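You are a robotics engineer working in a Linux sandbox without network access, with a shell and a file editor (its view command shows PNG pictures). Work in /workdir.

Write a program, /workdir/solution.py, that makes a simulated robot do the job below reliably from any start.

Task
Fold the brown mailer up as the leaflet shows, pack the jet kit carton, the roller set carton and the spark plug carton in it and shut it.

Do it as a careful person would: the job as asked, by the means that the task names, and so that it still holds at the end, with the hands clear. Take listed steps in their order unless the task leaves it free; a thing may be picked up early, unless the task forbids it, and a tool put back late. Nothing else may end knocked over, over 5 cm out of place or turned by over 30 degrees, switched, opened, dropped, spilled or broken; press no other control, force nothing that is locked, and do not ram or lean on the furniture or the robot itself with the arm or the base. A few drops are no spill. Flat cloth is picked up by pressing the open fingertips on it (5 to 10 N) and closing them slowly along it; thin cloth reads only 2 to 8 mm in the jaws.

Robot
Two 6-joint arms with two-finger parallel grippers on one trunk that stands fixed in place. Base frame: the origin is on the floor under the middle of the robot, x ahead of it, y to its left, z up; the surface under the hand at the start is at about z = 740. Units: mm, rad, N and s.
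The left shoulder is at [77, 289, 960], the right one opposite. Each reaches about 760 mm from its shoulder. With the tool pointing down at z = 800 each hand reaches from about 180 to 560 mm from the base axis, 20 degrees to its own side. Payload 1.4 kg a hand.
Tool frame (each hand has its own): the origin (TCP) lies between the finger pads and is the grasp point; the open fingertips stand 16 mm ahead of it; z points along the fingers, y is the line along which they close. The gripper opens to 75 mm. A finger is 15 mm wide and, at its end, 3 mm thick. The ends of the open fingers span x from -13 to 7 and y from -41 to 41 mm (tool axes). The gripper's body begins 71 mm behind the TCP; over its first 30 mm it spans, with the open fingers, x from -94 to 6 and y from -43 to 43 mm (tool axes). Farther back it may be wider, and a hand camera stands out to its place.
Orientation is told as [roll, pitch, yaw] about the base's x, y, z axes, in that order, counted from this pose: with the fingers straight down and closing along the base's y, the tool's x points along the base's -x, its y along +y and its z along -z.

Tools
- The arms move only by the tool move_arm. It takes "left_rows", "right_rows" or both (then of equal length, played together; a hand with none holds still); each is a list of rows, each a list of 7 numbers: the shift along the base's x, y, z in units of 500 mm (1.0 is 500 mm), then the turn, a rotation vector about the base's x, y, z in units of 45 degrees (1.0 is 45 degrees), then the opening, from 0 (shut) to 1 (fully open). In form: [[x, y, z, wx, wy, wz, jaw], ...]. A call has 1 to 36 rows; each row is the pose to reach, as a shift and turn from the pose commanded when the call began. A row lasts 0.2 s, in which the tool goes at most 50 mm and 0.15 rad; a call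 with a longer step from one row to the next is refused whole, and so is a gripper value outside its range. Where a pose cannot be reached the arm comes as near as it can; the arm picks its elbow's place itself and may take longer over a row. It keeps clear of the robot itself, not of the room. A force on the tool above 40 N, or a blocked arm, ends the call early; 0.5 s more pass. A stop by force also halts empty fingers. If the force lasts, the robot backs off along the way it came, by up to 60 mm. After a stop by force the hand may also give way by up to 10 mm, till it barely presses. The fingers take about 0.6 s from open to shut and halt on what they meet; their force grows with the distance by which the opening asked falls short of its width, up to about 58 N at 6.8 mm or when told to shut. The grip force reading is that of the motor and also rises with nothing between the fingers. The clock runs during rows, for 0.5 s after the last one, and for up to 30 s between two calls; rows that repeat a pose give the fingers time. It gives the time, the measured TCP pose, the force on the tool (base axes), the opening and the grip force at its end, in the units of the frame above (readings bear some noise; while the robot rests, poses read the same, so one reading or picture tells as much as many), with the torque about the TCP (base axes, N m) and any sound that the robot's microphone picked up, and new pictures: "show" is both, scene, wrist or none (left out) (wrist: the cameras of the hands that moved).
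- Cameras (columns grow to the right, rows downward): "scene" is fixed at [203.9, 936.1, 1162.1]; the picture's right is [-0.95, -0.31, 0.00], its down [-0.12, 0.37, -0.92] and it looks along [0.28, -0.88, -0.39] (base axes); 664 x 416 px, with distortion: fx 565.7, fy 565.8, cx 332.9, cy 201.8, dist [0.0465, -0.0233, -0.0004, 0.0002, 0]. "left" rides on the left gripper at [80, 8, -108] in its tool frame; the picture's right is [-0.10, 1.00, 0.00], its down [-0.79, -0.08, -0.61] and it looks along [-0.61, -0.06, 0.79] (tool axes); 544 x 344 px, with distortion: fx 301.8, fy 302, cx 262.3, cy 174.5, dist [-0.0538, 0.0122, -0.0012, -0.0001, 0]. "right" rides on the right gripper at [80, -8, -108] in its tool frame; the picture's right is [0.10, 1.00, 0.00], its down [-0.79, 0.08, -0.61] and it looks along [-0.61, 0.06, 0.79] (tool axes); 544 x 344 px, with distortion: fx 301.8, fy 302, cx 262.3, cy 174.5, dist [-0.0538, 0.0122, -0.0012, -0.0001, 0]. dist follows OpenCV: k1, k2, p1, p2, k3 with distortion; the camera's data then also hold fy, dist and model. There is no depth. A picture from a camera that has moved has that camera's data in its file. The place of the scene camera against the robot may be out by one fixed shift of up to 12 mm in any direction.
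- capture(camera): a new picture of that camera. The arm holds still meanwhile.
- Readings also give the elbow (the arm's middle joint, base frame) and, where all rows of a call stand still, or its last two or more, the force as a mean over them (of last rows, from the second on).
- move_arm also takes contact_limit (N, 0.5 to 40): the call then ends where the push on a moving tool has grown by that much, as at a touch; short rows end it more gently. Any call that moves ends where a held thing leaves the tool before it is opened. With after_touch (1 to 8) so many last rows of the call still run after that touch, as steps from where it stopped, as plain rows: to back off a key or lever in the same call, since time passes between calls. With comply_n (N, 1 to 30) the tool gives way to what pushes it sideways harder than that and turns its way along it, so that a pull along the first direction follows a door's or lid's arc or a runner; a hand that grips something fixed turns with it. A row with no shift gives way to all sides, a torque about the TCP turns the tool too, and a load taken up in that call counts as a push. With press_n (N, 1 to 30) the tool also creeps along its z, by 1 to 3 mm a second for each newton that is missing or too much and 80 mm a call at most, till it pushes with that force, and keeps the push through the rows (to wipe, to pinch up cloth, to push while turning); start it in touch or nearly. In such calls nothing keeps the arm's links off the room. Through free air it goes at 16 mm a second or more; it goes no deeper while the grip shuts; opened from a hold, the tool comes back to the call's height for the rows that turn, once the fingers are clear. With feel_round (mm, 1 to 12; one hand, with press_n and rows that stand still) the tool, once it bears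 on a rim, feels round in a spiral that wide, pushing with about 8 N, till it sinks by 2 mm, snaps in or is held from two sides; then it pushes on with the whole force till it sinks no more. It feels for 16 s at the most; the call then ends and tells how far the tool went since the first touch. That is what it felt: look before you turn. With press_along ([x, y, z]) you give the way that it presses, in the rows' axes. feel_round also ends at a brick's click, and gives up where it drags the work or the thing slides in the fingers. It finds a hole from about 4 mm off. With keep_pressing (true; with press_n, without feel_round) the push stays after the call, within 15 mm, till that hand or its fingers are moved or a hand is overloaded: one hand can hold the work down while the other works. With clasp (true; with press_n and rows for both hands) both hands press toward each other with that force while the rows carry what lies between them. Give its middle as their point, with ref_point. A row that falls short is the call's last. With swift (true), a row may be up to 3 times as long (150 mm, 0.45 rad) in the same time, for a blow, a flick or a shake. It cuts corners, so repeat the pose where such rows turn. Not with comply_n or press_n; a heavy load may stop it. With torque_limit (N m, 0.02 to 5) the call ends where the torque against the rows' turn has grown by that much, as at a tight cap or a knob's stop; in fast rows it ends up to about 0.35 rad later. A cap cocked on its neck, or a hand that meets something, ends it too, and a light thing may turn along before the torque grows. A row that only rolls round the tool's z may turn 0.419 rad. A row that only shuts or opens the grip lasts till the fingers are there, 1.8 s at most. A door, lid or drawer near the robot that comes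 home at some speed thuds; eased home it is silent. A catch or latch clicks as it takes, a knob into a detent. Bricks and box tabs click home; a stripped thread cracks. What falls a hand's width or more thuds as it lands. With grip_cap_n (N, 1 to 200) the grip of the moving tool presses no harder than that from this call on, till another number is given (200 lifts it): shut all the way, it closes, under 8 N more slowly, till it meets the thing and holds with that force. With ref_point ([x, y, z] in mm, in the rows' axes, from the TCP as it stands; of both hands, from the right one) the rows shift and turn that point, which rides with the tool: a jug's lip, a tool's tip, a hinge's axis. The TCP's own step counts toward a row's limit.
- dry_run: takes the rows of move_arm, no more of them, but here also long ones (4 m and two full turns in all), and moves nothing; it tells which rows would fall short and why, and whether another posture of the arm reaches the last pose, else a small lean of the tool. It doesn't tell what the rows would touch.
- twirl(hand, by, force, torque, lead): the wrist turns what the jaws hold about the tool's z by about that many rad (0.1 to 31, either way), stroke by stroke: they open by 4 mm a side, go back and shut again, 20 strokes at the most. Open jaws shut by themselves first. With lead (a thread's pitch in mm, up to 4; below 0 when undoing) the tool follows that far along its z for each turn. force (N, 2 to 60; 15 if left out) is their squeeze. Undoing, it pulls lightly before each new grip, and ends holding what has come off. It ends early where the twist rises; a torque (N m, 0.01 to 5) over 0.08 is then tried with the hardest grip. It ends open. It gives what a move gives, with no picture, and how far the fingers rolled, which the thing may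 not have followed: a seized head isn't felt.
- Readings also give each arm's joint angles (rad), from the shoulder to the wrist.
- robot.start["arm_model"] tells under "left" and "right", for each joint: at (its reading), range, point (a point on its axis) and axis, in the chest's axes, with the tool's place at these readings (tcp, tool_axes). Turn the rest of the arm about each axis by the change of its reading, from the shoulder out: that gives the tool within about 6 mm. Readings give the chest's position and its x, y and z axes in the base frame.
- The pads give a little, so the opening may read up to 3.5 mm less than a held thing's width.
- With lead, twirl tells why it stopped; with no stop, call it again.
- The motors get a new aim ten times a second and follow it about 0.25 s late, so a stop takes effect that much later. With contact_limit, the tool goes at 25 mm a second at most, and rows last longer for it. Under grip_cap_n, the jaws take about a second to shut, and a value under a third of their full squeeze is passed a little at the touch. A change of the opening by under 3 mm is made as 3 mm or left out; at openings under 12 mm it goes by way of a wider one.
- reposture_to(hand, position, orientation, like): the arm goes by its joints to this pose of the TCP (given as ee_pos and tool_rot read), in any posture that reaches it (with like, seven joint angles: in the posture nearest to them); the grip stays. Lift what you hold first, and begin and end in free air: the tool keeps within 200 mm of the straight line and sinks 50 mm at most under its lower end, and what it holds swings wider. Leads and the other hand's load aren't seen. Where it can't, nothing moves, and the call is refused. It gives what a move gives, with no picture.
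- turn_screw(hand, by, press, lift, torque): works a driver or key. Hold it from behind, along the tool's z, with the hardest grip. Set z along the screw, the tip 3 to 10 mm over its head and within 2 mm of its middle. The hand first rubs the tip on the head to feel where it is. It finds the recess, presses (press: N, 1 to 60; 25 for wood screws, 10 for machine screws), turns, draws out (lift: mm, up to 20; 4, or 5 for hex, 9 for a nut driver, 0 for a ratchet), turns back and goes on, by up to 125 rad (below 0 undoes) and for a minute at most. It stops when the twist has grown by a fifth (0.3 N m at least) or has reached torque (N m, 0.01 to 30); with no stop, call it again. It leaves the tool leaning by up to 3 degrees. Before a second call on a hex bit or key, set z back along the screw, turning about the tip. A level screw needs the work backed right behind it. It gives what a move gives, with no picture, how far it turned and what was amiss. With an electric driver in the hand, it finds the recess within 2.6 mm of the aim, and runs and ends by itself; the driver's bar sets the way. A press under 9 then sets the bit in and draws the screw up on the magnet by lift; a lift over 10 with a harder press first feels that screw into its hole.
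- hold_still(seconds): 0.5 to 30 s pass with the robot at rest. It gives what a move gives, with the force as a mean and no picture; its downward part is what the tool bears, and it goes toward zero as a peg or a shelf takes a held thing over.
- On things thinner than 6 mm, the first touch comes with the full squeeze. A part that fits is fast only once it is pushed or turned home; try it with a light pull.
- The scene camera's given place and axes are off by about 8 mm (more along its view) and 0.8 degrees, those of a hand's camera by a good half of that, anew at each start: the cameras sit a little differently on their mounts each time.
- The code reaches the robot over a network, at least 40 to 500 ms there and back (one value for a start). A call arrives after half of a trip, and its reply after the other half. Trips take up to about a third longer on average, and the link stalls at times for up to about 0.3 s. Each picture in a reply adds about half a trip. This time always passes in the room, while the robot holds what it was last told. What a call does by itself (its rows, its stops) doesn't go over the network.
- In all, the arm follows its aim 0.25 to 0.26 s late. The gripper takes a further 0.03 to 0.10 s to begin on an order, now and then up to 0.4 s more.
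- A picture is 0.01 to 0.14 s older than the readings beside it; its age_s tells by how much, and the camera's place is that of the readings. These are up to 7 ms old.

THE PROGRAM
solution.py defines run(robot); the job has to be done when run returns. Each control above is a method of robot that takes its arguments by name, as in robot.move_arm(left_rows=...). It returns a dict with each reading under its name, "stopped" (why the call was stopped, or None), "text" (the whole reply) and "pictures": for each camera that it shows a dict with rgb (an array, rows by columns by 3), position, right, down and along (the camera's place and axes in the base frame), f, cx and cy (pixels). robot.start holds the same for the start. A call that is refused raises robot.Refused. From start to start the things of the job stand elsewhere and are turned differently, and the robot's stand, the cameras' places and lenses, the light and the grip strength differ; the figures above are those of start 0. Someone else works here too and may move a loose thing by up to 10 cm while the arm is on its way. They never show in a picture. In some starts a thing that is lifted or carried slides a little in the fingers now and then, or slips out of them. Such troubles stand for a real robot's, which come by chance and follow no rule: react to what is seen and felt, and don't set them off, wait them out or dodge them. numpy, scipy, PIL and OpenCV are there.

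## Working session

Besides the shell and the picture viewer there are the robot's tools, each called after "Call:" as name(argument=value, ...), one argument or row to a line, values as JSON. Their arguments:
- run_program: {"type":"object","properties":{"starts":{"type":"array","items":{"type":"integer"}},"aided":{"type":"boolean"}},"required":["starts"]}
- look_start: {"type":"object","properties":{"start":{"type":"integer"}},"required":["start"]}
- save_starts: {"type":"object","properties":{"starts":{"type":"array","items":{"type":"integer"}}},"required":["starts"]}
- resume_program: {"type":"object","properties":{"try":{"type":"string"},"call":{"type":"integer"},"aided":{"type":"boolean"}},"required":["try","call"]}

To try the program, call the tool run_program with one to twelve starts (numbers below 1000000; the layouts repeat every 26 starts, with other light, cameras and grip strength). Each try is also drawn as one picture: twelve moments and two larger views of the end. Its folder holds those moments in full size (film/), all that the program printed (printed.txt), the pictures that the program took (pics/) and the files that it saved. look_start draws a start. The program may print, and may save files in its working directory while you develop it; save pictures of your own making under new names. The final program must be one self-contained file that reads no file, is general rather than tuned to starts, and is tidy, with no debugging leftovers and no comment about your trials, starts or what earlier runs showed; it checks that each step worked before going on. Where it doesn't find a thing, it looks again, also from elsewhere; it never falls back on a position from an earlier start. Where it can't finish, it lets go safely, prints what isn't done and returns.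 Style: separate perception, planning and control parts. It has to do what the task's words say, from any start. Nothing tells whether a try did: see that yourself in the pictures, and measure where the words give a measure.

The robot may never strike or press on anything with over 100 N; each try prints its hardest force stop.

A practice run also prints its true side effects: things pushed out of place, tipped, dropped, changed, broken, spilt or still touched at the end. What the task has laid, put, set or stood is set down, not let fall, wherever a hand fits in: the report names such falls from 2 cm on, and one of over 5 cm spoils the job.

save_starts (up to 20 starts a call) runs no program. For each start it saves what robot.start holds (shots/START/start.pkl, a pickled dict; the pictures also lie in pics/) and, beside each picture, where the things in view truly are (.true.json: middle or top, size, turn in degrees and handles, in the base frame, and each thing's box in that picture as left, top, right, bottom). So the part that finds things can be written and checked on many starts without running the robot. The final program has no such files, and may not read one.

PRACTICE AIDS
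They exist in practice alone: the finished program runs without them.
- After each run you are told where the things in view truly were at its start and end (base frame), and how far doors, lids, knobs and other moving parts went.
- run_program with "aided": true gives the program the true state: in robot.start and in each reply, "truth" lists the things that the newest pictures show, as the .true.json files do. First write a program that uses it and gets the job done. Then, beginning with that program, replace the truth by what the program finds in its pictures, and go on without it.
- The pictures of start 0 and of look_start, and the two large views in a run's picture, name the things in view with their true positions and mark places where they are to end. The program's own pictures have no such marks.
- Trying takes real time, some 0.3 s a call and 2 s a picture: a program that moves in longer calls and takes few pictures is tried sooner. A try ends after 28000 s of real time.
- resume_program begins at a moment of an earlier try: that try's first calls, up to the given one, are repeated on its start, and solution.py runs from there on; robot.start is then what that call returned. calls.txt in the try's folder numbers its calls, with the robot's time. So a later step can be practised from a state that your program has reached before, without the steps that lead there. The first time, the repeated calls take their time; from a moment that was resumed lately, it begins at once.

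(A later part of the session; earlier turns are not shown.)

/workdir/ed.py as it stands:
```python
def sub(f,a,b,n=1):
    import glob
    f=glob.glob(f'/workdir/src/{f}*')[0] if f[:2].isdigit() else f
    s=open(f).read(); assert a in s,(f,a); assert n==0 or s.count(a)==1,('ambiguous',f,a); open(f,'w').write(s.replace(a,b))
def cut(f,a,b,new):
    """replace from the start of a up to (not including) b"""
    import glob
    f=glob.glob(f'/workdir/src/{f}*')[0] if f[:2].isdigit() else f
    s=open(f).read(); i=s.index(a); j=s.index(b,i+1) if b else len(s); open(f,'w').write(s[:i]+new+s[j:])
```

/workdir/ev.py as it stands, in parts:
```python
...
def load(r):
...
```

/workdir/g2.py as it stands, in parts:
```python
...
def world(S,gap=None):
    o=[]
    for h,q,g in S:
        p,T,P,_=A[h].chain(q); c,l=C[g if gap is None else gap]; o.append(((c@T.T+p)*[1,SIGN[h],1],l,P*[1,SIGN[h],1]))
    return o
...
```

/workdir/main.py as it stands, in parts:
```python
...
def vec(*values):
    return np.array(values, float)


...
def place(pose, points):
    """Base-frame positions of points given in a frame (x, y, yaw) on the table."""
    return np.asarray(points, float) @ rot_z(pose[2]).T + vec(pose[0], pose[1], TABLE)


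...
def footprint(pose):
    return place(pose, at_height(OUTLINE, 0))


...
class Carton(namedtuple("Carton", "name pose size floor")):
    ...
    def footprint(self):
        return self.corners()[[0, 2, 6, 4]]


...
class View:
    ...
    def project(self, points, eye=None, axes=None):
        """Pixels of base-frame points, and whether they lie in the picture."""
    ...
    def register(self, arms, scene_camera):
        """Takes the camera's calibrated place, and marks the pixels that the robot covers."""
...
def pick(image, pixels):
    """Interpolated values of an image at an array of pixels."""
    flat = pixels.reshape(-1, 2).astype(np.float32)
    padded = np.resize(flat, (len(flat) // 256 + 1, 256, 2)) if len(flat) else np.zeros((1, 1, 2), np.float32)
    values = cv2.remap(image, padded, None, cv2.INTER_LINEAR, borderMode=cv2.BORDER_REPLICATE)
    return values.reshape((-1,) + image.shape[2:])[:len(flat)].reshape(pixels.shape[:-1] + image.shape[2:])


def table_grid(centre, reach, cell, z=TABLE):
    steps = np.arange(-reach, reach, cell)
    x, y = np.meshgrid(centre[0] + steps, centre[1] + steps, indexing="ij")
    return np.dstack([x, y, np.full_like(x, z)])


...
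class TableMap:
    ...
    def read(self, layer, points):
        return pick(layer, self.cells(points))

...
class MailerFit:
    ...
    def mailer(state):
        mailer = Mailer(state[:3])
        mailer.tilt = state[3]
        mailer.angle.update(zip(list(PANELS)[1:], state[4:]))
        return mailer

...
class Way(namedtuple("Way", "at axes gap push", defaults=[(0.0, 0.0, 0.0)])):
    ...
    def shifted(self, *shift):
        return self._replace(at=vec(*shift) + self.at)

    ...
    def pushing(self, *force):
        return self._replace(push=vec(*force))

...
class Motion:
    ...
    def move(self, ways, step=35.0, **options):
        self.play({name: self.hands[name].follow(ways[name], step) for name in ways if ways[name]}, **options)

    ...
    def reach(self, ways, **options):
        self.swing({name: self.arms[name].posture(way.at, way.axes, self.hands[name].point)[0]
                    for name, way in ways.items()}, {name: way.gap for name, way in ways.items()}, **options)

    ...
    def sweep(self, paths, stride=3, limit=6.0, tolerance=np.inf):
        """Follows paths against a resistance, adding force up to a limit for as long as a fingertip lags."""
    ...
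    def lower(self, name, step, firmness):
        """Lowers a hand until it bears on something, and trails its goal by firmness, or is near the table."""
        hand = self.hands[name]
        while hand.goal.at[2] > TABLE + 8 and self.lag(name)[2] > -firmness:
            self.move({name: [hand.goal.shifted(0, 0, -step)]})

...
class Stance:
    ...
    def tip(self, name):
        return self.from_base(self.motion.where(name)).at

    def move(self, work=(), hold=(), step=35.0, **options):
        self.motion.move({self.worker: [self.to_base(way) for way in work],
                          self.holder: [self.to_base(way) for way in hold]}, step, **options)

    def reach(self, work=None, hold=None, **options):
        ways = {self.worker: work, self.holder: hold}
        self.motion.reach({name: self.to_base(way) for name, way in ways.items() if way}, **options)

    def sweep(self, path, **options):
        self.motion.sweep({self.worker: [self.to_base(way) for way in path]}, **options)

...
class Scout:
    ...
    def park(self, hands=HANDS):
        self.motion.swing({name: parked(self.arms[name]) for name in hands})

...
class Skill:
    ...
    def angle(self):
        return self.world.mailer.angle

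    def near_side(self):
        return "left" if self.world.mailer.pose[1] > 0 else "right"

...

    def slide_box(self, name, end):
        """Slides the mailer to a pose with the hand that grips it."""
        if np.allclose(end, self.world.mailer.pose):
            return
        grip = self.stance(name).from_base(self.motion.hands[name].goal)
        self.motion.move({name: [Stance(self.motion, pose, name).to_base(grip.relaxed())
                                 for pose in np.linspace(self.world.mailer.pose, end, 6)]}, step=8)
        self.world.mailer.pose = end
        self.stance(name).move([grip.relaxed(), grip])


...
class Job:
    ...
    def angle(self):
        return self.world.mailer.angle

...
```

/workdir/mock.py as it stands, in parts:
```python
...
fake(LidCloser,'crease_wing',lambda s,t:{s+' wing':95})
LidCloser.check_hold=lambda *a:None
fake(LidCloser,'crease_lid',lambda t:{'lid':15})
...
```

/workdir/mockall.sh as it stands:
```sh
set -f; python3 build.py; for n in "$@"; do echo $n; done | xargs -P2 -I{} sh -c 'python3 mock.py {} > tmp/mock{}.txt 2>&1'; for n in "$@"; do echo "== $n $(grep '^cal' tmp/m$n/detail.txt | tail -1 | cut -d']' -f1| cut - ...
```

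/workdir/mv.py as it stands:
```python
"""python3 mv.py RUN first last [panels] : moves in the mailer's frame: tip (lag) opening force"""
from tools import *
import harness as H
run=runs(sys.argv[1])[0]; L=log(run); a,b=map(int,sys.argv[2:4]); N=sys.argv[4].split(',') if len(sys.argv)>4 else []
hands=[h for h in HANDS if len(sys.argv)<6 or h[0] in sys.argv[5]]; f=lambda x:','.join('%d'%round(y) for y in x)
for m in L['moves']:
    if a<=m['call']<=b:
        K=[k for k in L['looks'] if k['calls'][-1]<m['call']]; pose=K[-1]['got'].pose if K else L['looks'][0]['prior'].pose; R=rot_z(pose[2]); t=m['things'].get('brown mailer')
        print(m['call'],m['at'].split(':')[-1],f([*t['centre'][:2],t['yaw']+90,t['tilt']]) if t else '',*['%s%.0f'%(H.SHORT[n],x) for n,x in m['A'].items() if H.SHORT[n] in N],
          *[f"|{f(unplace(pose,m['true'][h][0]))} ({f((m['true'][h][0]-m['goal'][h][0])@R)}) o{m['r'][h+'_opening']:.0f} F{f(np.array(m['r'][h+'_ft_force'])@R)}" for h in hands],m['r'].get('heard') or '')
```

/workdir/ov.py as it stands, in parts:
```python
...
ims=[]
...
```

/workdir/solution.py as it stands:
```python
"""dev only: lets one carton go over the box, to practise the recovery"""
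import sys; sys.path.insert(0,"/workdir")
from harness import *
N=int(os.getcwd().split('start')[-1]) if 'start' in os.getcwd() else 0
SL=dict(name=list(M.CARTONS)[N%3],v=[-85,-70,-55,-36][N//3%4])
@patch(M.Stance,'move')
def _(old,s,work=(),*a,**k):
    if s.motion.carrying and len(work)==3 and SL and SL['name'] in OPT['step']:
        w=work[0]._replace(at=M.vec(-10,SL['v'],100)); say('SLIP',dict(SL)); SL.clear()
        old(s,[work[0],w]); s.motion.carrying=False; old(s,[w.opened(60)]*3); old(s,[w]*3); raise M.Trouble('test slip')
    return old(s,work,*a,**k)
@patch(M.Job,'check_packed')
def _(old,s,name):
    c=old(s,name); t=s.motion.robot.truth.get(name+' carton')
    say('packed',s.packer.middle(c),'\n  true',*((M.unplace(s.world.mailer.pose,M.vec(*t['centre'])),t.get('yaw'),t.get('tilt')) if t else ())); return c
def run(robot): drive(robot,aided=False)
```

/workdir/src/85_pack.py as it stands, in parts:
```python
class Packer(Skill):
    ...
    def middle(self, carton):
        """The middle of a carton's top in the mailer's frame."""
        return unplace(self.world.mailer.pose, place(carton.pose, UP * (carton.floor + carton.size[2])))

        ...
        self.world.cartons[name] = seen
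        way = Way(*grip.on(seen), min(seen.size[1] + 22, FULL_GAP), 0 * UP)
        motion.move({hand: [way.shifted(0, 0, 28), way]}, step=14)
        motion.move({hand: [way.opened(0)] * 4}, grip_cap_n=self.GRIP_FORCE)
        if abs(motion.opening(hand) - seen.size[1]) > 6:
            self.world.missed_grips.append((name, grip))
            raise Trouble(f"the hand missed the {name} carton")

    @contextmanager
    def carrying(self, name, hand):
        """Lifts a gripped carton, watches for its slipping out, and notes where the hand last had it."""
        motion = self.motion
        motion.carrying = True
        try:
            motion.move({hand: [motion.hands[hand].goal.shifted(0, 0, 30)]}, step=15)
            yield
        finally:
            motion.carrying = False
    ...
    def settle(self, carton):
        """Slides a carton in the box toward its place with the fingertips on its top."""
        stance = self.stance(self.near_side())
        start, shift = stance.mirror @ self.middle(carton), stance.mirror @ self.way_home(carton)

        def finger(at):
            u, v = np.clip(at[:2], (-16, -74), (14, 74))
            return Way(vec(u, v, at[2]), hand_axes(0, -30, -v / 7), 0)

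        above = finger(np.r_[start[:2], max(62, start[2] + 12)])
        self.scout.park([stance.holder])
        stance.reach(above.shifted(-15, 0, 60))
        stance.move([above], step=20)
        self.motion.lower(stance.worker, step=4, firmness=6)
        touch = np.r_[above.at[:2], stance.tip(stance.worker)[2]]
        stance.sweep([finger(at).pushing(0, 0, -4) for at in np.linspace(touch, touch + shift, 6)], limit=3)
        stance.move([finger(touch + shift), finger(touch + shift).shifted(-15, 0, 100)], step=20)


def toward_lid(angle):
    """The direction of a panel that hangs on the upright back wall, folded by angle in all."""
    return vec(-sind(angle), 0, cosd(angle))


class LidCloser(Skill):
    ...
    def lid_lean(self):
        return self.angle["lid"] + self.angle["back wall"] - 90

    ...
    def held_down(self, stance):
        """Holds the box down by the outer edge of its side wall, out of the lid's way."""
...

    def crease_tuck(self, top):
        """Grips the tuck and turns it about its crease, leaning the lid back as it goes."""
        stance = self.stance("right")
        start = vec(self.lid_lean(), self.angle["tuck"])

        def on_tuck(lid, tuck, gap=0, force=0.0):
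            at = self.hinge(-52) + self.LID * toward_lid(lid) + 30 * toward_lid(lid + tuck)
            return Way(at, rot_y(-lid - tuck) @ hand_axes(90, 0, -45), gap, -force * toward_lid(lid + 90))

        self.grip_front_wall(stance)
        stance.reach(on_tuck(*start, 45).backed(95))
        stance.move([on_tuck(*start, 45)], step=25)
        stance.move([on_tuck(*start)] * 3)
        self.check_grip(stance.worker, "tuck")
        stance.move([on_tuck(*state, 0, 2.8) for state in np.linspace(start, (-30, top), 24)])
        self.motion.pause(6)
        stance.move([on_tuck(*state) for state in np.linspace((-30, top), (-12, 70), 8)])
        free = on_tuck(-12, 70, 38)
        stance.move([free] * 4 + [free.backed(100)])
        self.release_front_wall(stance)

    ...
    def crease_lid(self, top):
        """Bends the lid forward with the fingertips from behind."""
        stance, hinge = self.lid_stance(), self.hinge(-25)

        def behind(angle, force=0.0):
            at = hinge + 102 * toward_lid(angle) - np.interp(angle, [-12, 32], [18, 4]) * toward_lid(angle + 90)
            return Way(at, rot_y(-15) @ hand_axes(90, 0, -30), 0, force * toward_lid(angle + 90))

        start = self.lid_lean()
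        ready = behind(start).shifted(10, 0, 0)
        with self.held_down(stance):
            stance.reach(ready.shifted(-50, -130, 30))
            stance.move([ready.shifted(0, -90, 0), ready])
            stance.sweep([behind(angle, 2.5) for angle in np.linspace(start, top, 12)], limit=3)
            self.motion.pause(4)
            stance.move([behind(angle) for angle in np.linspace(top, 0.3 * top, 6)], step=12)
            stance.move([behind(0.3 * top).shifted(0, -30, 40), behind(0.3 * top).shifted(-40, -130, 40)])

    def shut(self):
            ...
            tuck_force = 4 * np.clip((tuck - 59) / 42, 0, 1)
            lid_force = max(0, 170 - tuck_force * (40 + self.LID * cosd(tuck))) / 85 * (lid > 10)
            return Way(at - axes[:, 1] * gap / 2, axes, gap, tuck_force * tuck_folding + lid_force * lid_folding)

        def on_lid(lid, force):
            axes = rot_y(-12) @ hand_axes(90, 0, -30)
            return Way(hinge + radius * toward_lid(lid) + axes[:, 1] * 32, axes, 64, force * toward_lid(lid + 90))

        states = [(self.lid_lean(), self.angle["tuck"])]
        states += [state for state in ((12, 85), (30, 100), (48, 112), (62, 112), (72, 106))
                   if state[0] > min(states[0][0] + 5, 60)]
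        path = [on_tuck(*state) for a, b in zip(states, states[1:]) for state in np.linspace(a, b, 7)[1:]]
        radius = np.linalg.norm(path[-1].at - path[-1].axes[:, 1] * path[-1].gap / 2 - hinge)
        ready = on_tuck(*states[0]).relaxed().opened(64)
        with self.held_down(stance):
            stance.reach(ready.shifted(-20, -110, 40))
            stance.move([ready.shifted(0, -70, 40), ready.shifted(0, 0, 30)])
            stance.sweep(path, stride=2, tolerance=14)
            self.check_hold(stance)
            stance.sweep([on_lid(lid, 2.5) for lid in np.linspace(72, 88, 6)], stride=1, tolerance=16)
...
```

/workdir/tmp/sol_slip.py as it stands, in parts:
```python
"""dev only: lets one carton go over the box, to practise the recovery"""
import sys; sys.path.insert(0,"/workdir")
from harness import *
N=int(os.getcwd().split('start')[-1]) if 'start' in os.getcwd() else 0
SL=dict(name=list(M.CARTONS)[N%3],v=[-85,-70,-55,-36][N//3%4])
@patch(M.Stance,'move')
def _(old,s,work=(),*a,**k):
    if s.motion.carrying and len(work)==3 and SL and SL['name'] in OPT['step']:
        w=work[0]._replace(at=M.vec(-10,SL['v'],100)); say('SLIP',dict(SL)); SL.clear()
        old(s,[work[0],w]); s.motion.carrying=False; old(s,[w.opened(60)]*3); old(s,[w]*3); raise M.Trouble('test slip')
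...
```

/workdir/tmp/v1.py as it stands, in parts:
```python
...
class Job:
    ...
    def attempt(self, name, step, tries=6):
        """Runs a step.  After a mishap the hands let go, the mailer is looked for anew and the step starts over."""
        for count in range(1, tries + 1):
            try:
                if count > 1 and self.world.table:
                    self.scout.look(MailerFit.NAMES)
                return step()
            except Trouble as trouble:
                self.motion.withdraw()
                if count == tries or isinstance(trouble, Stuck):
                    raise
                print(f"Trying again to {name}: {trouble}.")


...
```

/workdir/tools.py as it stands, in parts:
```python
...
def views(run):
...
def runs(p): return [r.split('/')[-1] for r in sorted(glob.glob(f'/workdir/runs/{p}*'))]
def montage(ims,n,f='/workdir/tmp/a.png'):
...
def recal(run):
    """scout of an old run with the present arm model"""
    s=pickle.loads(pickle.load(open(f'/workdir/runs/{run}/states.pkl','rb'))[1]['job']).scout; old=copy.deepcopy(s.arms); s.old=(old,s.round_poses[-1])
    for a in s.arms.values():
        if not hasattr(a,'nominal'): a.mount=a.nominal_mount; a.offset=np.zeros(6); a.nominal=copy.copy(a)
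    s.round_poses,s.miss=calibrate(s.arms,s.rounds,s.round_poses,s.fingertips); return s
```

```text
truly, at the start (base frame, mm): brown mailer middle [422.0, -209.0, 741.0], turned -156.0 degrees; jet kit carton middle [600.0, 39.0, 748.0], turned 42.0 degrees; brown mailer inside top [423.0, -213.0, 743.0], turned -156.0 degrees; roller set carton middle [296.0, -501.0, 749.0], turned 129.0 degrees; spark plug carton middle [143.0, -460.0, 750.0], turned 156.0 degrees; brown mailer right back ear middle [344.0, -349.0, 741.0], turned to 0.0 degrees (shut 90.0, open 0.0); brown mailer right lid wing middle [391.0, -436.0, 741.0], turned to 0.0 degrees (shut 90.0, open 0.0); brown mailer right inner wall middle [221.0, -298.0, 741.0], turned to 0.0 degrees (shut 90.0, open 0.0); brown mailer right wall top middle [257.0, -282.0, 741.0], turned to 0.0 degrees (shut 90.0, open 0.0); brown mailer right outer wall middle [294.0, -266.0, 741.0], turned to 0.0 degrees (shut 90.0, open 0.0); brown mailer front wall middle [382.0, -120.0, 741.0], turned to 0.0 degrees (shut 90.0, open 0.0); brown mailer right front ear middle [266.0, -173.0, 741.0], turned to -0.0 degrees (shut 90.0, open 0.0); brown mailer back wall middle [461.0, -299.0, 741.0], turned to -0.0 degrees (shut 90.0, open 0.0); brown mailer lid middle [500.0, -387.0, 741.0], turned to -0.0 degrees (shut 90.0, open 0.0); brown mailer left front ear middle [499.0, -69.0, 741.0], turned to -0.0 degrees (shut 90.0, open 0.0); brown mailer tuck flap middle [538.0, -472.0, 741.0], turned to -0.0 degrees (shut 90.0, open 0.0)
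truly, at the end (base frame, mm): brown mailer right wall top middle [411.0, -147.0, 815.0], turned to 82.1 degrees (shut 90.0, open 0.0); brown mailer right front ear middle [377.0, -150.0, 777.0], turned to 89.6 degrees (shut 90.0, open 0.0); brown mailer right outer wall middle [411.0, -150.0, 778.0], turned to 89.7 degrees (shut 90.0, open 0.0); brown mailer right inner wall middle [410.0, -143.0, 779.0], turned to 97.3 degrees (shut 90.0, open 0.0); brown mailer right lid wing middle [411.0, -135.0, 785.0], turned to 97.1 degrees (shut 90.0, open 0.0); brown mailer left wall top middle [392.0, 53.0, 815.0], turned to 80.7 degrees (shut 90.0, open 0.0); brown mailer lid middle [402.0, -47.0, 812.0], turned to 91.2 degrees (shut 90.0, open 0.0); brown mailer front wall middle [340.0, -52.0, 778.0], turned to 89.3 degrees (shut 90.0, open 0.0); brown mailer tuck flap middle [343.0, -52.0, 777.0], turned to 88.4 degrees (shut 90.0, open 0.0); brown mailer left front ear middle [358.0, 50.0, 777.0], turned to 89.6 degrees (shut 90.0, open 0.0); brown mailer left outer wall middle [392.0, 56.0, 778.0], turned to 89.7 degrees (shut 90.0, open 0.0); brown mailer left inner wall middle [392.0, 49.0, 780.0], turned to 98.6 degrees (shut 90.0, open 0.0); brown mailer left lid wing middle [395.0, 41.0, 785.0], turned to 97.5 degrees (shut 90.0, open 0.0); brown mailer back wall middle [462.0, -41.0, 778.0], turned to 90.9 degrees (shut 90.0, open 0.0)
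truly, parts that move: brown mailer right back ear turns from 90 (shut) to 0 (open) degrees: 0 at the start, -0.1 to 163.5 on the way, 89.6 at the end; brown mailer right lid wing turns from 90 (shut) to 0 (open) degrees: 0 at the start, 0 to 164.6 on the way, 97.1 at the end; brown mailer right inner wall turns from 90 (shut) to 0 (open) degrees: 0 at the start, 0 to 109.3 on the way, 97.3 at the end; brown mailer right wall top turns from 90 (shut) to 0 (open) degrees: 0 at the start, 0 to 99.1 on the way, 82.1 at the end; brown mailer right outer wall turns from 90 (shut) to 0 (open) degrees: 0 at the start, 0 to 90.3 on the way, 89.7 at the end; brown mailer front wall turns from 90 (shut) to 0 (open) degrees: 0 at the start, 0 to 147.1 on the way, 89.3 at the end; brown mailer right front ear turns from 90 (shut) to 0 (open) degrees: -0 at the start, -27.9 to 149.7 on the way, 89.6 at the end; brown mailer back wall turns from 90 (shut) to 0 (open) degrees: -0 at the start, -0 to 91.1 on the way, 90.9 at the end
ALL DONE
t 1331.7 calls 604 cpu 255 MB 253

start 270: the program ran to its end; ended at 1203 s after 615 calls; force stops 0; side effects: order jets was dropped, not set down; jet kit carton was let fall 8 cm into its place; picture: runs/070_start270/film.png
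truly, at the start (base frame, mm): brown mailer middle [470.0, -240.0, 741.0], turned -174.0 degrees; jet kit carton middle [655.0, -77.0, 748.0], turned 132.0 degrees; brown mailer inside top [470.0, -244.0, 743.0], turned -174.0 degrees; roller set carton middle [276.0, -589.0, 749.0], turned -102.0 degrees; spark plug carton middle [60.0, -501.0, 750.0], turned -164.0 degrees; brown mailer right back ear middle [353.0, -350.0, 741.0], turned to 0.0 degrees (shut 90.0, open 0.0); brown mailer right front ear middle [333.0, -157.0, 741.0], turned to -0.0 degrees (shut 90.0, open 0.0); brown mailer right wall top middle [291.0, -259.0, 741.0], turned to 0.0 degrees (shut 90.0, open 0.0); brown mailer right inner wall middle [252.0, -263.0, 741.0], turned to 0.0 degrees (shut 90.0, open 0.0); brown mailer right outer wall middle [331.0, -255.0, 741.0], turned to 0.0 degrees (shut 90.0, open 0.0); brown mailer right lid wing middle [371.0, -446.0, 741.0], turned to 0.0 degrees (shut 90.0, open 0.0); brown mailer front wall middle [460.0, -143.0, 741.0], turned to 0.0 degrees (shut 90.0, open 0.0); brown mailer back wall middle [480.0, -338.0, 741.0], turned to -0.0 degrees (shut 90.0, open 0.0); brown mailer lid middle [490.0, -434.0, 741.0], turned to -0.0 degrees (shut 90.0, open 0.0); brown mailer tuck flap middle [499.0, -526.0, 741.0], turned to -0.0 degrees (shut 90.0, open 0.0); brown mailer left front ear middle [587.0, -131.0, 741.0], turned to -0.0 degrees (shut 90.0, open 0.0)
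truly, at the end (base frame, mm): brown mailer middle [402.0, -103.0, 741.0], turned -91.0 degrees; brown mailer right wall top middle [400.0, -203.0, 815.0], turned to 81.6 degrees (shut 90.0, open 0.0); brown mailer right front ear middle [366.0, -202.0, 777.0], turned to 89.6 degrees (shut 90.0, open 0.0); brown mailer right outer wall middle [400.0, -206.0, 778.0], turned to 89.7 degrees (shut 90.0, open 0.0); brown mailer right lid wing middle [402.0, -192.0, 785.0], turned to 96.9 degrees (shut 90.0, open 0.0); brown mailer right inner wall middle [400.0, -199.0, 780.0], turned to 97.8 degrees (shut 90.0, open 0.0); brown mailer lid middle [403.0, -103.0, 812.0], turned to 91.5 degrees (shut 90.0, open 0.0); brown mailer front wall middle [340.0, -101.0, 778.0], turned to 89.3 degrees (shut 90.0, open 0.0); brown mailer tuck flap middle [344.0, -102.0, 777.0], turned to 88.2 degrees (shut 90.0, open 0.0); brown mailer back wall middle [463.0, -105.0, 778.0], turned to 90.7 degrees (shut 90.0, open 0.0); brown mailer left wall top middle [405.0, -3.0, 815.0], turned to 82.4 degrees (shut 90.0, open 0.0); brown mailer left lid wing middle [406.0, -15.0, 785.0], turned to 97.9 degrees (shut 90.0, open 0.0); brown mailer left front ear middle [371.0, -2.0, 777.0], turned to 89.6 degrees (shut 90.0, open 0.0); brown mailer left inner wall middle [405.0, -7.0, 779.0], turned to 97.0 degrees (shut 90.0, open 0.0); brown mailer left outer wall middle [405.0, 0.0, 778.0], turned to 89.7 degrees (shut 90.0, open 0.0)
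truly, parts that move: brown mailer right back ear turns from 90 (shut) to 0 (open) degrees: 0 at the start, 0 to 160.2 on the way, 89.6 at the end; brown mailer right front ear turns from 90 (shut) to 0 (open) degrees: -0 at the start, -27.9 to 148.3 on the way, 89.6 at the end; brown mailer right wall top turns from 90 (shut) to 0 (open) degrees: 0 at the start, 0 to 99 on the way, 81.6 at the end; brown mailer right inner wall turns from 90 (shut) to 0 (open) degrees: 0 at the start, 0 to 107.2 on the way, 97.8 at the end; brown mailer right outer wall turns from 90 (shut) to 0 (open) degrees: 0 at the start, -0.2 to 90.4 on the way, 89.7 at the end; brown mailer right lid wing turns from 90 (shut) to 0 (open) degrees: 0 at the start, 0 to 164.3 on the way, 96.9 at the end; brown mailer front wall turns from 90 (shut) to 0 (open) degrees: 0 at the start, 0 to 147 on the way, 89.3 at the end; brown mailer back wall turns from 90 (shut) to 0 (open) degrees: -0 at the start, -0 to 91.1 on the way, 90.7 at the end
ALL DONE
t 1202.6 calls 615 cpu 75 MB 253

start 283: the program ran to its end; ended at 1096 s after 547 calls; force stops 0; side effects: order rollers was dropped, not set down; roller set carton was let fall 8 cm into its place; picture: runs/070_start283/film.png
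truly, at the start (base frame, mm): brown mailer middle [267.0, 151.0, 741.0], turned -48.0 degrees; jet kit carton middle [84.0, 501.0, 748.0], turned 167.0 degrees; brown mailer inside top [270.0, 154.0, 743.0], turned -48.0 degrees; roller set carton middle [547.0, -18.0, 749.0], turned -172.0 degrees; spark plug carton middle [407.0, -140.0, 750.0], turned -13.0 degrees; brown mailer right front ear middle [282.0, -8.0, 741.0], turned to -0.0 degrees (shut 90.0, open 0.0); brown mailer right outer wall middle [361.0, 48.0, 741.0], turned to 0.0 degrees (shut 90.0, open 0.0); brown mailer right wall top middle [388.0, 18.0, 741.0], turned to 0.0 degrees (shut 90.0, open 0.0); brown mailer front wall middle [195.0, 86.0, 741.0], turned to 0.0 degrees (shut 90.0, open 0.0); brown mailer right inner wall middle [415.0, -11.0, 741.0], turned to 0.0 degrees (shut 90.0, open 0.0); brown mailer left back ear middle [253.0, 311.0, 741.0], turned to 0.0 degrees (shut 90.0, open 0.0); brown mailer left lid wing middle [331.0, 371.0, 741.0], turned to 0.0 degrees (shut 90.0, open 0.0); brown mailer back wall middle [340.0, 217.0, 741.0], turned to -0.0 degrees (shut 90.0, open 0.0); brown mailer right back ear middle [425.0, 122.0, 741.0], turned to 0.0 degrees (shut 90.0, open 0.0); brown mailer lid middle [411.0, 282.0, 741.0], turned to -0.0 degrees (shut 90.0, open 0.0); brown mailer left outer wall middle [173.0, 255.0, 741.0], turned to 0.0 degrees (shut 90.0, open 0.0)
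truly, at the end (base frame, mm): brown mailer middle [363.0, 62.0, 741.0], turned -93.0 degrees; brown mailer left wall top middle [369.0, 162.0, 815.0], turned to 81.8 degrees (shut 90.0, open 0.0); brown mailer left front ear middle [335.0, 164.0, 777.0], turned to 89.6 degrees (shut 90.0, open 0.0); brown mailer left outer wall middle [369.0, 165.0, 778.0], turned to 89.7 degrees (shut 90.0, open 0.0); brown mailer left lid wing middle [369.0, 152.0, 785.0], turned to 92.3 degrees (shut 90.0, open 0.0); brown mailer left inner wall middle [368.0, 158.0, 780.0], turned to 97.6 degrees (shut 90.0, open 0.0); brown mailer lid middle [363.0, 62.0, 812.0], turned to 91.2 degrees (shut 90.0, open 0.0); brown mailer front wall middle [301.0, 65.0, 778.0], turned to 89.3 degrees (shut 90.0, open 0.0); brown mailer tuck flap middle [304.0, 65.0, 777.0], turned to 88.5 degrees (shut 90.0, open 0.0); brown mailer right wall top middle [357.0, -38.0, 815.0], turned to 81.3 degrees (shut 90.0, open 0.0); brown mailer right outer wall middle [357.0, -42.0, 778.0], turned to 89.7 degrees (shut 90.0, open 0.0); brown mailer back wall middle [424.0, 58.0, 778.0], turned to 91.0 degrees (shut 90.0, open 0.0); brown mailer right inner wall middle [357.0, -34.0, 780.0], turned to 98.1 degrees (shut 90.0, open 0.0); brown mailer right lid wing middle [359.0, -27.0, 785.0], turned to 96.9 degrees (shut 90.0, open 0.0); mailer leaflet middle [690.0, 385.0, 873.0], turned -61.0 degrees
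truly, parts that move: brown mailer right front ear turns from 90 (shut) to 0 (open) degrees: -0 at the start, -27.9 to 149 on the way, 89.6 at the end; brown mailer right outer wall turns from 90 (shut) to 0 (open) degrees: 0 at the start, 0 to 90.3 on the way, 89.7 at the end; brown mailer right wall top turns from 90 (shut) to 0 (open) degrees: 0 at the start, 0 to 99.2 on the way, 81.3 at the end; brown mailer front wall turns from 90 (shut) to 0 (open) degrees: 0 at the start, 0 to 147 on the way, 89.3 at the end; brown mailer right inner wall turns from 90 (shut) to 0 (open) degrees: 0 at the start, 0 to 107.4 on the way, 98.1 at the end; brown mailer left back ear turns from 90 (shut) to 0 (open) degrees: 0 at the start, -0.6 to 160.2 on the way, 89.6 at the end; brown mailer left lid wing turns from 90 (shut) to 0 (open) degrees: 0 at the start, 0 to 163 on the way, 92.3 at the end; brown mailer back wall turns from 90 (shut) to 0 (open) degrees: -0 at the start, -0 to 91.1 on the way, 91 at the end
ALL DONE
t 1095.5 calls 547 cpu 64 MB 255

start 237: the program ran to its end; ended at 1307 s after 610 calls; force stops 0; side effects: order jets was dropped, not set down; jet kit carton was let fall 9 cm into its place; picture: runs/070_start237/film.png
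truly, at the start (base frame, mm): brown mailer middle [340.0, -64.0, 741.0], turned -94.0 degrees; jet kit carton middle [442.0, 251.0, 748.0], turned 175.0 degrees; brown mailer inside top [344.0, -65.0, 743.0], turned -94.0 degrees; roller set carton middle [390.0, -433.0, 749.0], turned 145.0 degrees; spark plug carton middle [246.0, -427.0, 750.0], turned -69.0 degrees; brown mailer right inner wall middle [327.0, -283.0, 741.0], turned to 0.0 degrees (shut 90.0, open 0.0); brown mailer right wall top middle [329.0, -244.0, 741.0], turned to 0.0 degrees (shut 90.0, open 0.0); brown mailer right outer wall middle [331.0, -204.0, 741.0], turned to 0.0 degrees (shut 90.0, open 0.0); brown mailer right back ear middle [429.0, -198.0, 741.0], turned to 0.0 degrees (shut 90.0, open 0.0); brown mailer left front ear middle [252.0, 69.0, 741.0], turned to -0.0 degrees (shut 90.0, open 0.0); brown mailer front wall middle [243.0, -58.0, 741.0], turned to 0.0 degrees (shut 90.0, open 0.0); brown mailer left outer wall middle [349.0, 75.0, 741.0], turned to 0.0 degrees (shut 90.0, open 0.0); brown mailer left wall top middle [351.0, 115.0, 741.0], turned to 0.0 degrees (shut 90.0, open 0.0); brown mailer right front ear middle [236.0, -186.0, 741.0], turned to -0.0 degrees (shut 90.0, open 0.0); brown mailer right lid wing middle [527.0, -196.0, 741.0], turned to 0.0 degrees (shut 90.0, open 0.0); brown mailer left inner wall middle [354.0, 154.0, 741.0], turned to 0.0 degrees (shut 90.0, open 0.0)
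truly, at the end (base frame, mm): brown mailer right wall top middle [356.0, -103.0, 815.0], turned to 82.4 degrees (shut 90.0, open 0.0); brown mailer left wall top middle [361.0, 97.0, 815.0], turned to 80.9 degrees (shut 90.0, open 0.0); brown mailer right outer wall middle [356.0, -106.0, 778.0], turned to 89.7 degrees (shut 90.0, open 0.0); brown mailer left front ear middle [327.0, 98.0, 777.0], turned to 89.6 degrees (shut 90.0, open 0.0); brown mailer left outer wall middle [361.0, 101.0, 778.0], turned to 89.7 degrees (shut 90.0, open 0.0); brown mailer right inner wall middle [356.0, -99.0, 779.0], turned to 96.9 degrees (shut 90.0, open 0.0); brown mailer right lid wing middle [357.0, -92.0, 785.0], turned to 96.7 degrees (shut 90.0, open 0.0); brown mailer left inner wall middle [361.0, 93.0, 780.0], turned to 98.5 degrees (shut 90.0, open 0.0); brown mailer left lid wing middle [362.0, 85.0, 785.0], turned to 97.5 degrees (shut 90.0, open 0.0); brown mailer lid middle [359.0, -3.0, 812.0], turned to 91.2 degrees (shut 90.0, open 0.0); brown mailer front wall middle [297.0, -1.0, 778.0], turned to 89.3 degrees (shut 90.0, open 0.0); brown mailer tuck flap middle [300.0, -1.0, 777.0], turned to 88.5 degrees (shut 90.0, open 0.0); brown mailer back wall middle [419.0, -4.0, 778.0], turned to 91.0 degrees (shut 90.0, open 0.0)
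truly, parts that move: brown mailer right inner wall turns from 90 (shut) to 0 (open) degrees: 0 at the start, 0 to 110.8 on the way, 96.9 at the end; brown mailer right wall top turns from 90 (shut) to 0 (open) degrees: 0 at the start, 0 to 99.4 on the way, 82.4 at the end; brown mailer right outer wall turns from 90 (shut) to 0 (open) degrees: 0 at the start, 0 to 90.3 on the way, 89.7 at the end; brown mailer right back ear turns from 90 (shut) to 0 (open) degrees: 0 at the start, 0 to 163.1 on the way, 89.6 at the end; brown mailer left front ear turns from 90 (shut) to 0 (open) degrees: -0 at the start, -27.1 to 148.5 on the way, 89.6 at the end; brown mailer front wall turns from 90 (shut) to 0 (open) degrees: 0 at the start, 0 to 146.3 on the way, 89.3 at the end; brown mailer left outer wall turns from 90 (shut) to 0 (open) degrees: 0 at the start, 0 to 90.3 on the way, 89.7 at the end; brown mailer left wall top turns from 90 (shut) to 0 (open) degrees: 0 at the start, 0 to 99.4 on the way, 80.9 at the end
ALL DONE
t 1306.5 calls 610 cpu 68 MB 252
```

```bash
cd /workdir && cp tmp/v1.py solution.py; for d in runs/070_*; do echo "== ${d#*start}" $(grep -h "SLIP\|^packed\|^Trying" $d/detail.txt | grep -v "test slip" | sed 's/Trying again to //; s/packed //; s/ \+/ /g; s/\.[0-9]*//g' | cut -c1-90 | tr '\n' '|'); done | cut -c1-700
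```

```text
== 237 pack the jet kit carton: the jet kit carton has moved|SLIP {'name': 'jet kit', 'v': -36}|[-15 34 20 ] |[-14 35 20 ] |[-14 35 20 ] |[ -1 -51 22 ] |[-2 -1 24 ] |
== 243 SLIP {'name': 'jet kit', 'v': -70}|[-14 70 20 ] |[-13 71 20 ] |[-13 70 20 ] |[ 5 -49 22 ] |[ 6 1 24 ] |shut the lid: the lid does not stay shut|shut the lid: the lid does not stay shut|shut the lid: something is in the finger's way|shut the lid: the lid does not stay shut|shut the lid: something is in the finger's way|
== 245 [-4 54 20 ] |[ 0 -53 22 ] |SLIP {'name': 'spark plug', 'v': -70}|[ 2 -82 24 ] |[-3 0 24 ] |
== 251 [-4 53 20 ] |[ -7 -47 22 ] |SLIP {'name': 'spark plug', 'v': -36}|[ -4 -44 24 ] |[ -4 -44 24 ] |[ -3 -41 24 ] |
== 265 pack the jet kit carton: the jet kit carton has moved|[-1 54 20 ] |SLIP {'name': 'roller set', 'v': -85}|[-17 -52 22 ] |[-18 -52 22 ] |[-17 -50 22 ] |[ 2 1 27 ] |
== 270 SLIP {'name': 'jet kit', 'v': -55}|[-14 57 20 ] |[-14 56 20 ] |[-12 57 20 ] |[ 1 -49 22 ] |[ 2 1 24 ] |
== 283 [-4 55 20 ] |SLIP {'name': 'roller set', 'v': -55}|[ -5 -57 22 ] |[-3 0 27 ] |
== 308 [-2 54 20 ] |[ 4 -50 22 ] |SLIP {'name': 'spark plug', 'v': -55}|[ 1 -48 24 ] |[ 2 -50 24 ] |[ 0 -50 24 ] |
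== 326 [-1 54 20 ] |[ -3 -49 22 ] |SLIP {'name': 'spark plug', 'v': -85}|[ -6 -84 24 ] |[ -1 -60 24 ] |[ -2 -35 24 ] |
== 334 [ 0 54 20 ] |SLIP {'name': 'roller set', 'v': -36}|[-14 -38 22 ] |[-15 -41 22] |[-14 -40 22 ] |[ 1 1 27 ] |
== 336 SLIP {'name': 'jet kit', 'v': -85}|[-12 41 20 ] |[-11 41 20 ] |[-10 43 20 ] |[ 1 -52 22 ] |[ 2 -1 24 ] |
== 340 [-4 55 20 ] |SLIP {'name': 'roller set', 'v': -70}|[-22 -21 22 ] |[-22 -22 22 ] |[-21 -22 22 ] |[ 5 15 27 ] |[ 2 15 27 ] |[ 1 15 27 ] |
```

```bash
cd /workdir && python3 det.py 070_start243 13 17 | cut -c1-1500
```

```text
== 070_start243
#13@456 467 ag0.89(374 -4 -0.6 t2)l2  err [-0.2 1.1 0.1] t2 483 ag0.88(373 -4 -0.4 t2)l-8 t66  err [-0.1 0.5 0.1] t2 
#14@483 501 ag0.89(374 -5 -0.2 t2)l-6 lw99  err [0.2 0.4 0.1] t2 l+3 
#15@501 519 ag0.91(371 -4 0.1 t3)rw100  err [-1. 0.8 -0. ] t3 l+3 
#16@519 540 ag0.91(371 -6 0.2 t2)l22 t67  err [-0.1 0. 0.3] t2 l+4 lw+3 
#17@540 581 ag0.91(371 -7 -0.0)l83 t105 lw104  err [-0.2 -0.3 0.1] t0 t+9 lw+5 Trying again to shut the lid: the lid does not stay shut. 587 ag0.90(371 -7 -0.1)t108 rw105  err [-0.2 -0.6 0. ] t0 t+11 lw+5 rw+7 627 ag0.90(374 -7 0.9)t111  err [ 0.4 -0.8 0.2] t0 t+15 lw+6 rw+7 Trying again to shut the lid: the lid does not stay shut. 633 ag0.90(374 -6 1.0)  err [-0.1 -0.4 0.2] t0 t+15 lw+6 rw+7 Trying again to shut the lid: something is in the finger's way. 649 ag0.91(392 30 11.0)t105  err [-0.9 -0.2 0. ] t0 t+8 lw+6 rw+8 690 ag0.90(397 29 12.9)lw106  err [-0.7 -0.4 0.1] t0 t+10 lw+5 rw+7 Trying again to shut the lid: the lid does not stay shut. 696 ag0.90(397 30 12.8)t111  err [-0.3 0.3 0. ] t0 t+15 lw+5 rw+7 Trying again to shut the lid: something is in the finger's way. 712 ag0.90(402 73 25.1 t1)l80 t107 lw103  err [-0.2 -1. 0. ] t1 t+9 lw+6 rw+7 755 ag0.89(409 74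 27.3 t1)l82 lw105  err [ 0.8 -0.9 0.1] t1 t+9 lw+6 rw+6 
```

```bash
cd /workdir && python3 det.py 070_start243 10 10 | cut -c1-420; python3 mv.py 070_start243 366 392 x r | cut -c1-90
```

```text
== 070_start243
#10@353 grip jet kit Grip(hand='left', turn=180, pitch=30, offset=0) 44.9 SLIP {'name': 'jet kit', 'v': -70} Trying again to pack the jet kit carton: test slip. 371 ag0.89(378 -13 -3.8 t2)t0  err [0.2 0.6 0.2] t2 375 ag0.89(378 -13 -3.9 t2)  err [0.2 0.6 0.1] t2 packed[-14.1 70.7 20. ]  true [-14. 69.5 11. ] 176.0 0 399 ag0.90(391 -31 -5.5 t2)t2  err [-1.2 0.8 0. ] t2 packed[-13.8 71.2 20. ]  true [-12.6 69.2 11. ] 1
366 1521 377,-13,-4,0 |-66,-291,246 (-4,0,-3) o75 F-1,-1,-1 
367 1527 377,-13,-4,0 |-67,-291,246 (-4,0,-2) o75 F1,0,0 
368 1597 377,-13,-4,0 |-90,-120,270 (-4,-1,-4) o75 F0,0,0 
372 1597 377,-13,-4,0 |-90,-120,270 (-4,-1,-4) o75 F1,1,0 
376 1587 377,-13,-4,0 |-90,-120,270 (-4,-1,-4) o75 F0,-1,-1 
377 2167 377,-13,-4,0 |-33,70,123 (-4,0,1) o0 F-2,-4,0 
378 2168 377,-13,-4,0 |-17,70,62 (-3,0,0) o0 F1,1,-1 
379 1511 377,-13,-4,0 |-18,71,59 (-4,0,1) o0 F-1,-2,0 
380 1511 377,-13,-4,0 |-18,71,55 (-4,0,1) o0 F0,0,0 
381 1511 377,-13,-4,0 |-18,71,50 (-4,0,0) o0 F0,0,1 
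382 1511 377,-13,-4,0 |-18,71,46 (-3,0,0) o0 F0,0,3 
383 1511 377,-13,-4,0 |-18,71,42 (-4,0,0) o0 F-1,-2,0 
384 1511 377,-13,-4,0 |-17,72,38 (-3,1,0) o0 F-1,0,1 
385 1511 377,-13,-4,0 |-18,71,35 (-4,1,1) o0 F0,1,1 
386 1511 377,-13,-4,0 |-18,71,30 (-4,0,0) o0 F0,0,1 
387 1511 377,-13,-4,0 |-18,72,27 (-4,1,1) o0 F-1,-2,2 
388 1511 377,-13,-4,0 |-18,71,23 (-4,0,1) o0 F-2,-1,2 
389 1511 377,-13,-4,0 |-17,72,23 (-3,1,5) o0 F0,-3,4 
390 1511 378,-13,-4,0 |-16,73,23 (-2,2,9) o0 F-1,-1,4 
391 2171 378,-13,-4,0 |-15,72,22 (-8,9,0) o0 F-2,0,3 
392 2171 379,-14,-4,0 |-14,70,22 (-6,6,-1) o0 F-5,-1,6 
```

```bash
cd /workdir && cat > tmp/e.py <<'E'
from ed import *
s=open('/workdir/src/85_pack.py').read(); i=s.index('    @contextmanager\n    def held_down'); j=s.index('    def crease_tuck'); block=s[i:j]
sub('85',block,'')
sub('80','    def slide_box(',block+'    def slide_box(')
sub('85','''        """Slides a carton in the box toward its place with the fingertips on its top."""
        stance = self.stance(self.near_side())
''','''        """Slides a carton that lies askew in the box toward its place, with the fingertips on its top."""
        stance = self.stance("left" if self.middle(carton)[1] > 0 else "right")
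''')
cut('85','''        self.scout.park([stance.holder])''','''

def toward_lid''','''        with self.held_down(stance):
            stance.reach(above.shifted(-15, 0, 60))
            stance.move([above], step=20)
            self.motion.lower(stance.worker, step=4, firmness=6)
            touch = np.r_[above.at[:2], stance.tip(stance.worker)[2]]
            stance.sweep([finger(at).pushing(0, 0, -4) for at in np.linspace(touch, touch + shift, 6)], limit=3)
            stance.move([finger(touch + shift), finger(touch + shift).shifted(-15, 0, 100)], step=20)
''')
sub('85','''        states = [(self.lid_lean(), self.angle["tuck"])]
        states += [state for state in ((12, 85), (30, 100), (48, 112), (62, 112), (72, 106))
                   if state[0] > min(states[0][0] + 5, 60)]
''','''        states = [(min(self.lid_lean(), 55), self.angle["tuck"])]
        states += [state for state in ((12, 85), (30, 100), (48, 112), (62, 112), (72, 106))
                   if state[0] > states[0][0] + 5]
''')
sub('tmp/sol_slip.py','[-85,-70,-55,-36]','[-85,-70,-74,-36]')
sub('mock.py','LidCloser.check_hold','Skill.check_hold')
E
PYTHONPATH=. python3 tmp/e.py; SKIP='crease_front_ear\|views_from' sh mockall.sh 0 8; for d in runs/070_*; do echo "${d#*start}" $(grep "^ >" $d/detail.txt | grep -v "left the tool" | awk '{print $3}' | cut -d: -f1 | sort | uniq -c | tr -s ' \n' ' ') "| looks/step" $(awk '/^#/{if(n>1)printf "%s:%d ",s,n; s=$2;n=0} /^ look/{n++}' $d/detail.txt); done
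```

```text
== 0 [385.   17.9   0.  g3 ALL DONE
== 8 [385.  -29.9   0.  g3 ALL DONE
237 1 pack 2 roll_side_wall | looks/step 1:2 2:2 7:4 8:2 9:2 10:6 15:2 16:2
243 2 roll_side_wall | looks/step 1:2 2:2 7:4 8:2 9:2 10:4 13:2
245 2 roll_side_wall | looks/step 1:2 2:2 7:4 8:2 9:2 10:2 12:3
251 2 roll_side_wall | looks/step 1:3 2:2 7:4 8:2 9:2 10:2 12:4
265 1 crease_wing 2 roll_side_wall | looks/step 1:3 2:2 7:6 8:4 9:2 10:2 11:4
270 1 crease_wing 2 roll_side_wall | looks/step 1:4 2:2 7:3 8:2 9:2 10:4 15:2
283 1 pack 2 roll_side_wall | looks/step 1:2 2:2 7:4 8:2 9:2 10:2 11:2
308 2 roll_side_wall | looks/step 2:2 7:4 8:2 9:2 10:2 12:4 16:2
326 2 calibrate 2 roll_side_wall | looks/step 1:4 2:2 7:4 8:2 9:2 10:2 12:4
334 1 crease_wing 1 pack 2 roll_side_wall | looks/step 2:2 7:4 8:2 9:2 10:2 11:4
336 1 lever 2 roll_side_wall | looks/step 1:2 2:2 7:4 8:2 9:2 10:5
340 2 roll_side_wall | looks/step 1:2 2:2 3:2 4:2 7:4 8:2 9:2 11:4 12:3 13:2
```

```bash
cd /workdir && f() { python3 det.py "$@" | sed 's/ err \[[^]]*\] t-\?[0-9]*//g' | cut -c1-420; }; f 070_start340 1 4; f 070_start340 13 13; f 070_start265 7 9; f 070_start237 15 16; f 070_start308 16 16; python3 t28.py 070_start340 070_start308 070_start336 070_start326 070_start251 070_start243 070_start245; rm -f detail.txt
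```

```text
== 070_start340
#1@50 grip roller set Grip(hand='right', turn=0, pitch=30, offset=np.float64(0.0)) 43.5 grip spark plug Grip(hand='right', turn=0, pitch=0, offset=np.float64(0.0)) 23.5 83 ag0.97(366 43 2.7)  93 ag0.97(374 24 1.3)lfe2 low2  cal [373.9 24.2 1.2] [375. 23. 1.7] [16, 18] {2, 2} 
#2@131 161 ag0.95(374 24 1.2 t6)lfe0 fw42 bw8 l-2  175 ag0.96(374 24 1.1 t5)fw88 lfe-13 rfe-13  
#3@175 192 ag0.96(374 24 0.6 t5)lbe4  209 ag0.96(374 24 0.4 t4)lbe96  
#4@209 226 ag0.96(374 23 0.5 t4)t-2 rbe6 row2  243 ag0.95(374 23 0.8 t4)rbe94 row0  
== 070_start340
#13@518 529 ag0.91(377 6 -0.4 t2)  545 ag0.89(377 7 0.2 t2)l-9 t67  
== 070_start265
#7@252 258 ag0.86(396 -52 2.3 t-0)rwt-2  268 ag0.86(397 -52 2.1 t-0)bw34 rwt0 rw2  lbe+6 277 ag0.74(399 -52 2.1)bw91 low0 lwt0 rfe89 rw0 rwt-3  lbe+6 rwt-3 280 ag0.75(398 -51 2.2 t1)liw-4 low2  lbe+6 liw-4 rwt-4 284 ag0.72(399 -50 2.3 t1)bw89  lbe+6 liw-4 rwt-5 287 ag0.73(398 -50 2.2 t1)  lbe+7 liw-4 rwt-5 
#8@287 298 ag0.72(399 -51 2.1)bw87 lbe93 low0 rbe102 row26 l2 lw3 riw3 rw2  lbe+3 rbe+5 row-24 rwt-12 301 ag0.71(399 -51 2.1)  rbe+5 row-24 rwt-12 304 ag0.71(399 -51 2.1 t2)fw90 rbe98 rw0  lbe+5 liw-4 row-24 rwt-12 [318 roll_side_wall:2052 heard: click, click] 326 ag0.77(400 -47 0.5 t1)bw90 l0 lfe90 lw0 rfe90 rbe90 row90 rwt83 riw97 low2  liw-5 
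#9@326 340 ag0.77(398 -49 0.5 t1)low23 liw-2 lwt3 lw2  low-26 liw-3 [356 roll_side_wall:2052 heard: click, click] 364 ag0.79(404 -49 0.0 t1)lbe90 low90 lwt83 liw97 lw0  
== 070_start237
#15@501 519 ag0.90(360 1 -1.5)l4 rw41  537 ag0.91(356 1 -1.5)l0 rw100  rw+3 
#16@537 548 ag0.90(359 -2 -1.2)  569 ag0.92(358 -2 -1.0)t69 l19  t+4 rw+3 
== 070_start308
#16@468 479 ag0.89(360 -2 -0.5 t1)  500 ag0.90(359 -2 -0.6 t1)l20  
070 340 L2 [374.5  19.    0.5] 9 | used [373.9  24.2   1.2] 9 | start 74 bw8
070 308 L22 [356.5 -44.    1. ] 9 | used [355.6 -37.8   5.1] 9 | start 18 bw15
070 336 L24 [353.5 -44.    3.5] 8 | used [349.4 -41.2   6. ] 13 | start 41 bw16
070 326 L14 [343.5  38.   -4. ] 9 | used [335.   38.9  -7.8] 18 | start 48 bw14
070 251 L17 [377.   0.   2.] 9 | used [377.3  -0.4   0.1] 7 | start 21 bw15
070 243 L9 [374.5 -19.   -0.5] 7 | used [368.3 -14.5  -2.5] 14 | start 62 bw15
070 245 L11 [365.5  29.    0. ] 9 | used [362.6  29.9  -2.9] 12 | start 29 bw15
```

```bash
cd /workdir && cat > t30.py <<'E'
"""top views of the leaflet's foot from the survey pictures, with the used blank outline and the map's blocked border"""
from tools import *
import harness as H
from builtins import print
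run=runs(sys.argv[1])[0]; S=pickle.load(open(f'runs/{run}/states.pkl','rb')); j=[pickle.loads(S[k]['job']) for k in (0,1)]; ims=[]
p=j[1].world.mailer.pose; c=place(p,vec(320,0,0))[:2]; G=table_grid(c,120,1.0); t=j[0].world.table
for k in (0,1):
  s=j[k].scout
  for v in views(run):
    if (7,S[0]['call'])[k]<v.d['call']<=S[k]['call'] and v.camera!='scene':
        v.register(s.arms,s.scene_camera); px,seen=v.project(G); ok=seen&(pick(v.hidden,px)==0)
        if ok[100:140].mean()<.55: continue
        im=(pick(v.rgb,px)*ok[...,None]).astype(np.uint8); im[np.abs(t.read(t.room,G)-2.5)<.5]=(255,0,0)
        cv2.polylines(im,[np.round((footprint(p)[:,1::-1]-c[::-1]+120)).astype(np.int32)],True,(0,255,0)); im=im[70:190].copy(); cv2.putText(im,'%d %d'%(k,v.d['call']),(3,14),0,.4,(255,255,255)); ims.append(im)
montage(ims[:20],5)
E
python3 t30.py 070_start340; cat ov.py | head -12 | cut -c1-200
```

```text
"""python3 ov.py RUN:i ... : overlay of estimator on recorded looks"""
from ev import *
ims=[]
for a in sys.argv[1:]:
    p,i=a.split(':'); r=[x for x in runs(p[:3]) if x.endswith('start'+p[3:])][0]
    _,k,W=load(r)[int(i)]
    f=MailerFit(W,k['prior'],k['moved']); m,ag=fit_mailer(W,k['prior'],k['moved']); s=vecof(m)
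    print(a,k['step'],'a%.2f'%ag); print(' prior',H.brief(k['prior'])); print(' true ',H.brief(k['true']),'%.0f'%f.score(vecof(k['true']))); print(' got  ',H.brief(f.mailer(s)),'%.0f'%f.score(s))
    ims+=overlay(W,s,f)
montage(ims,3)
```

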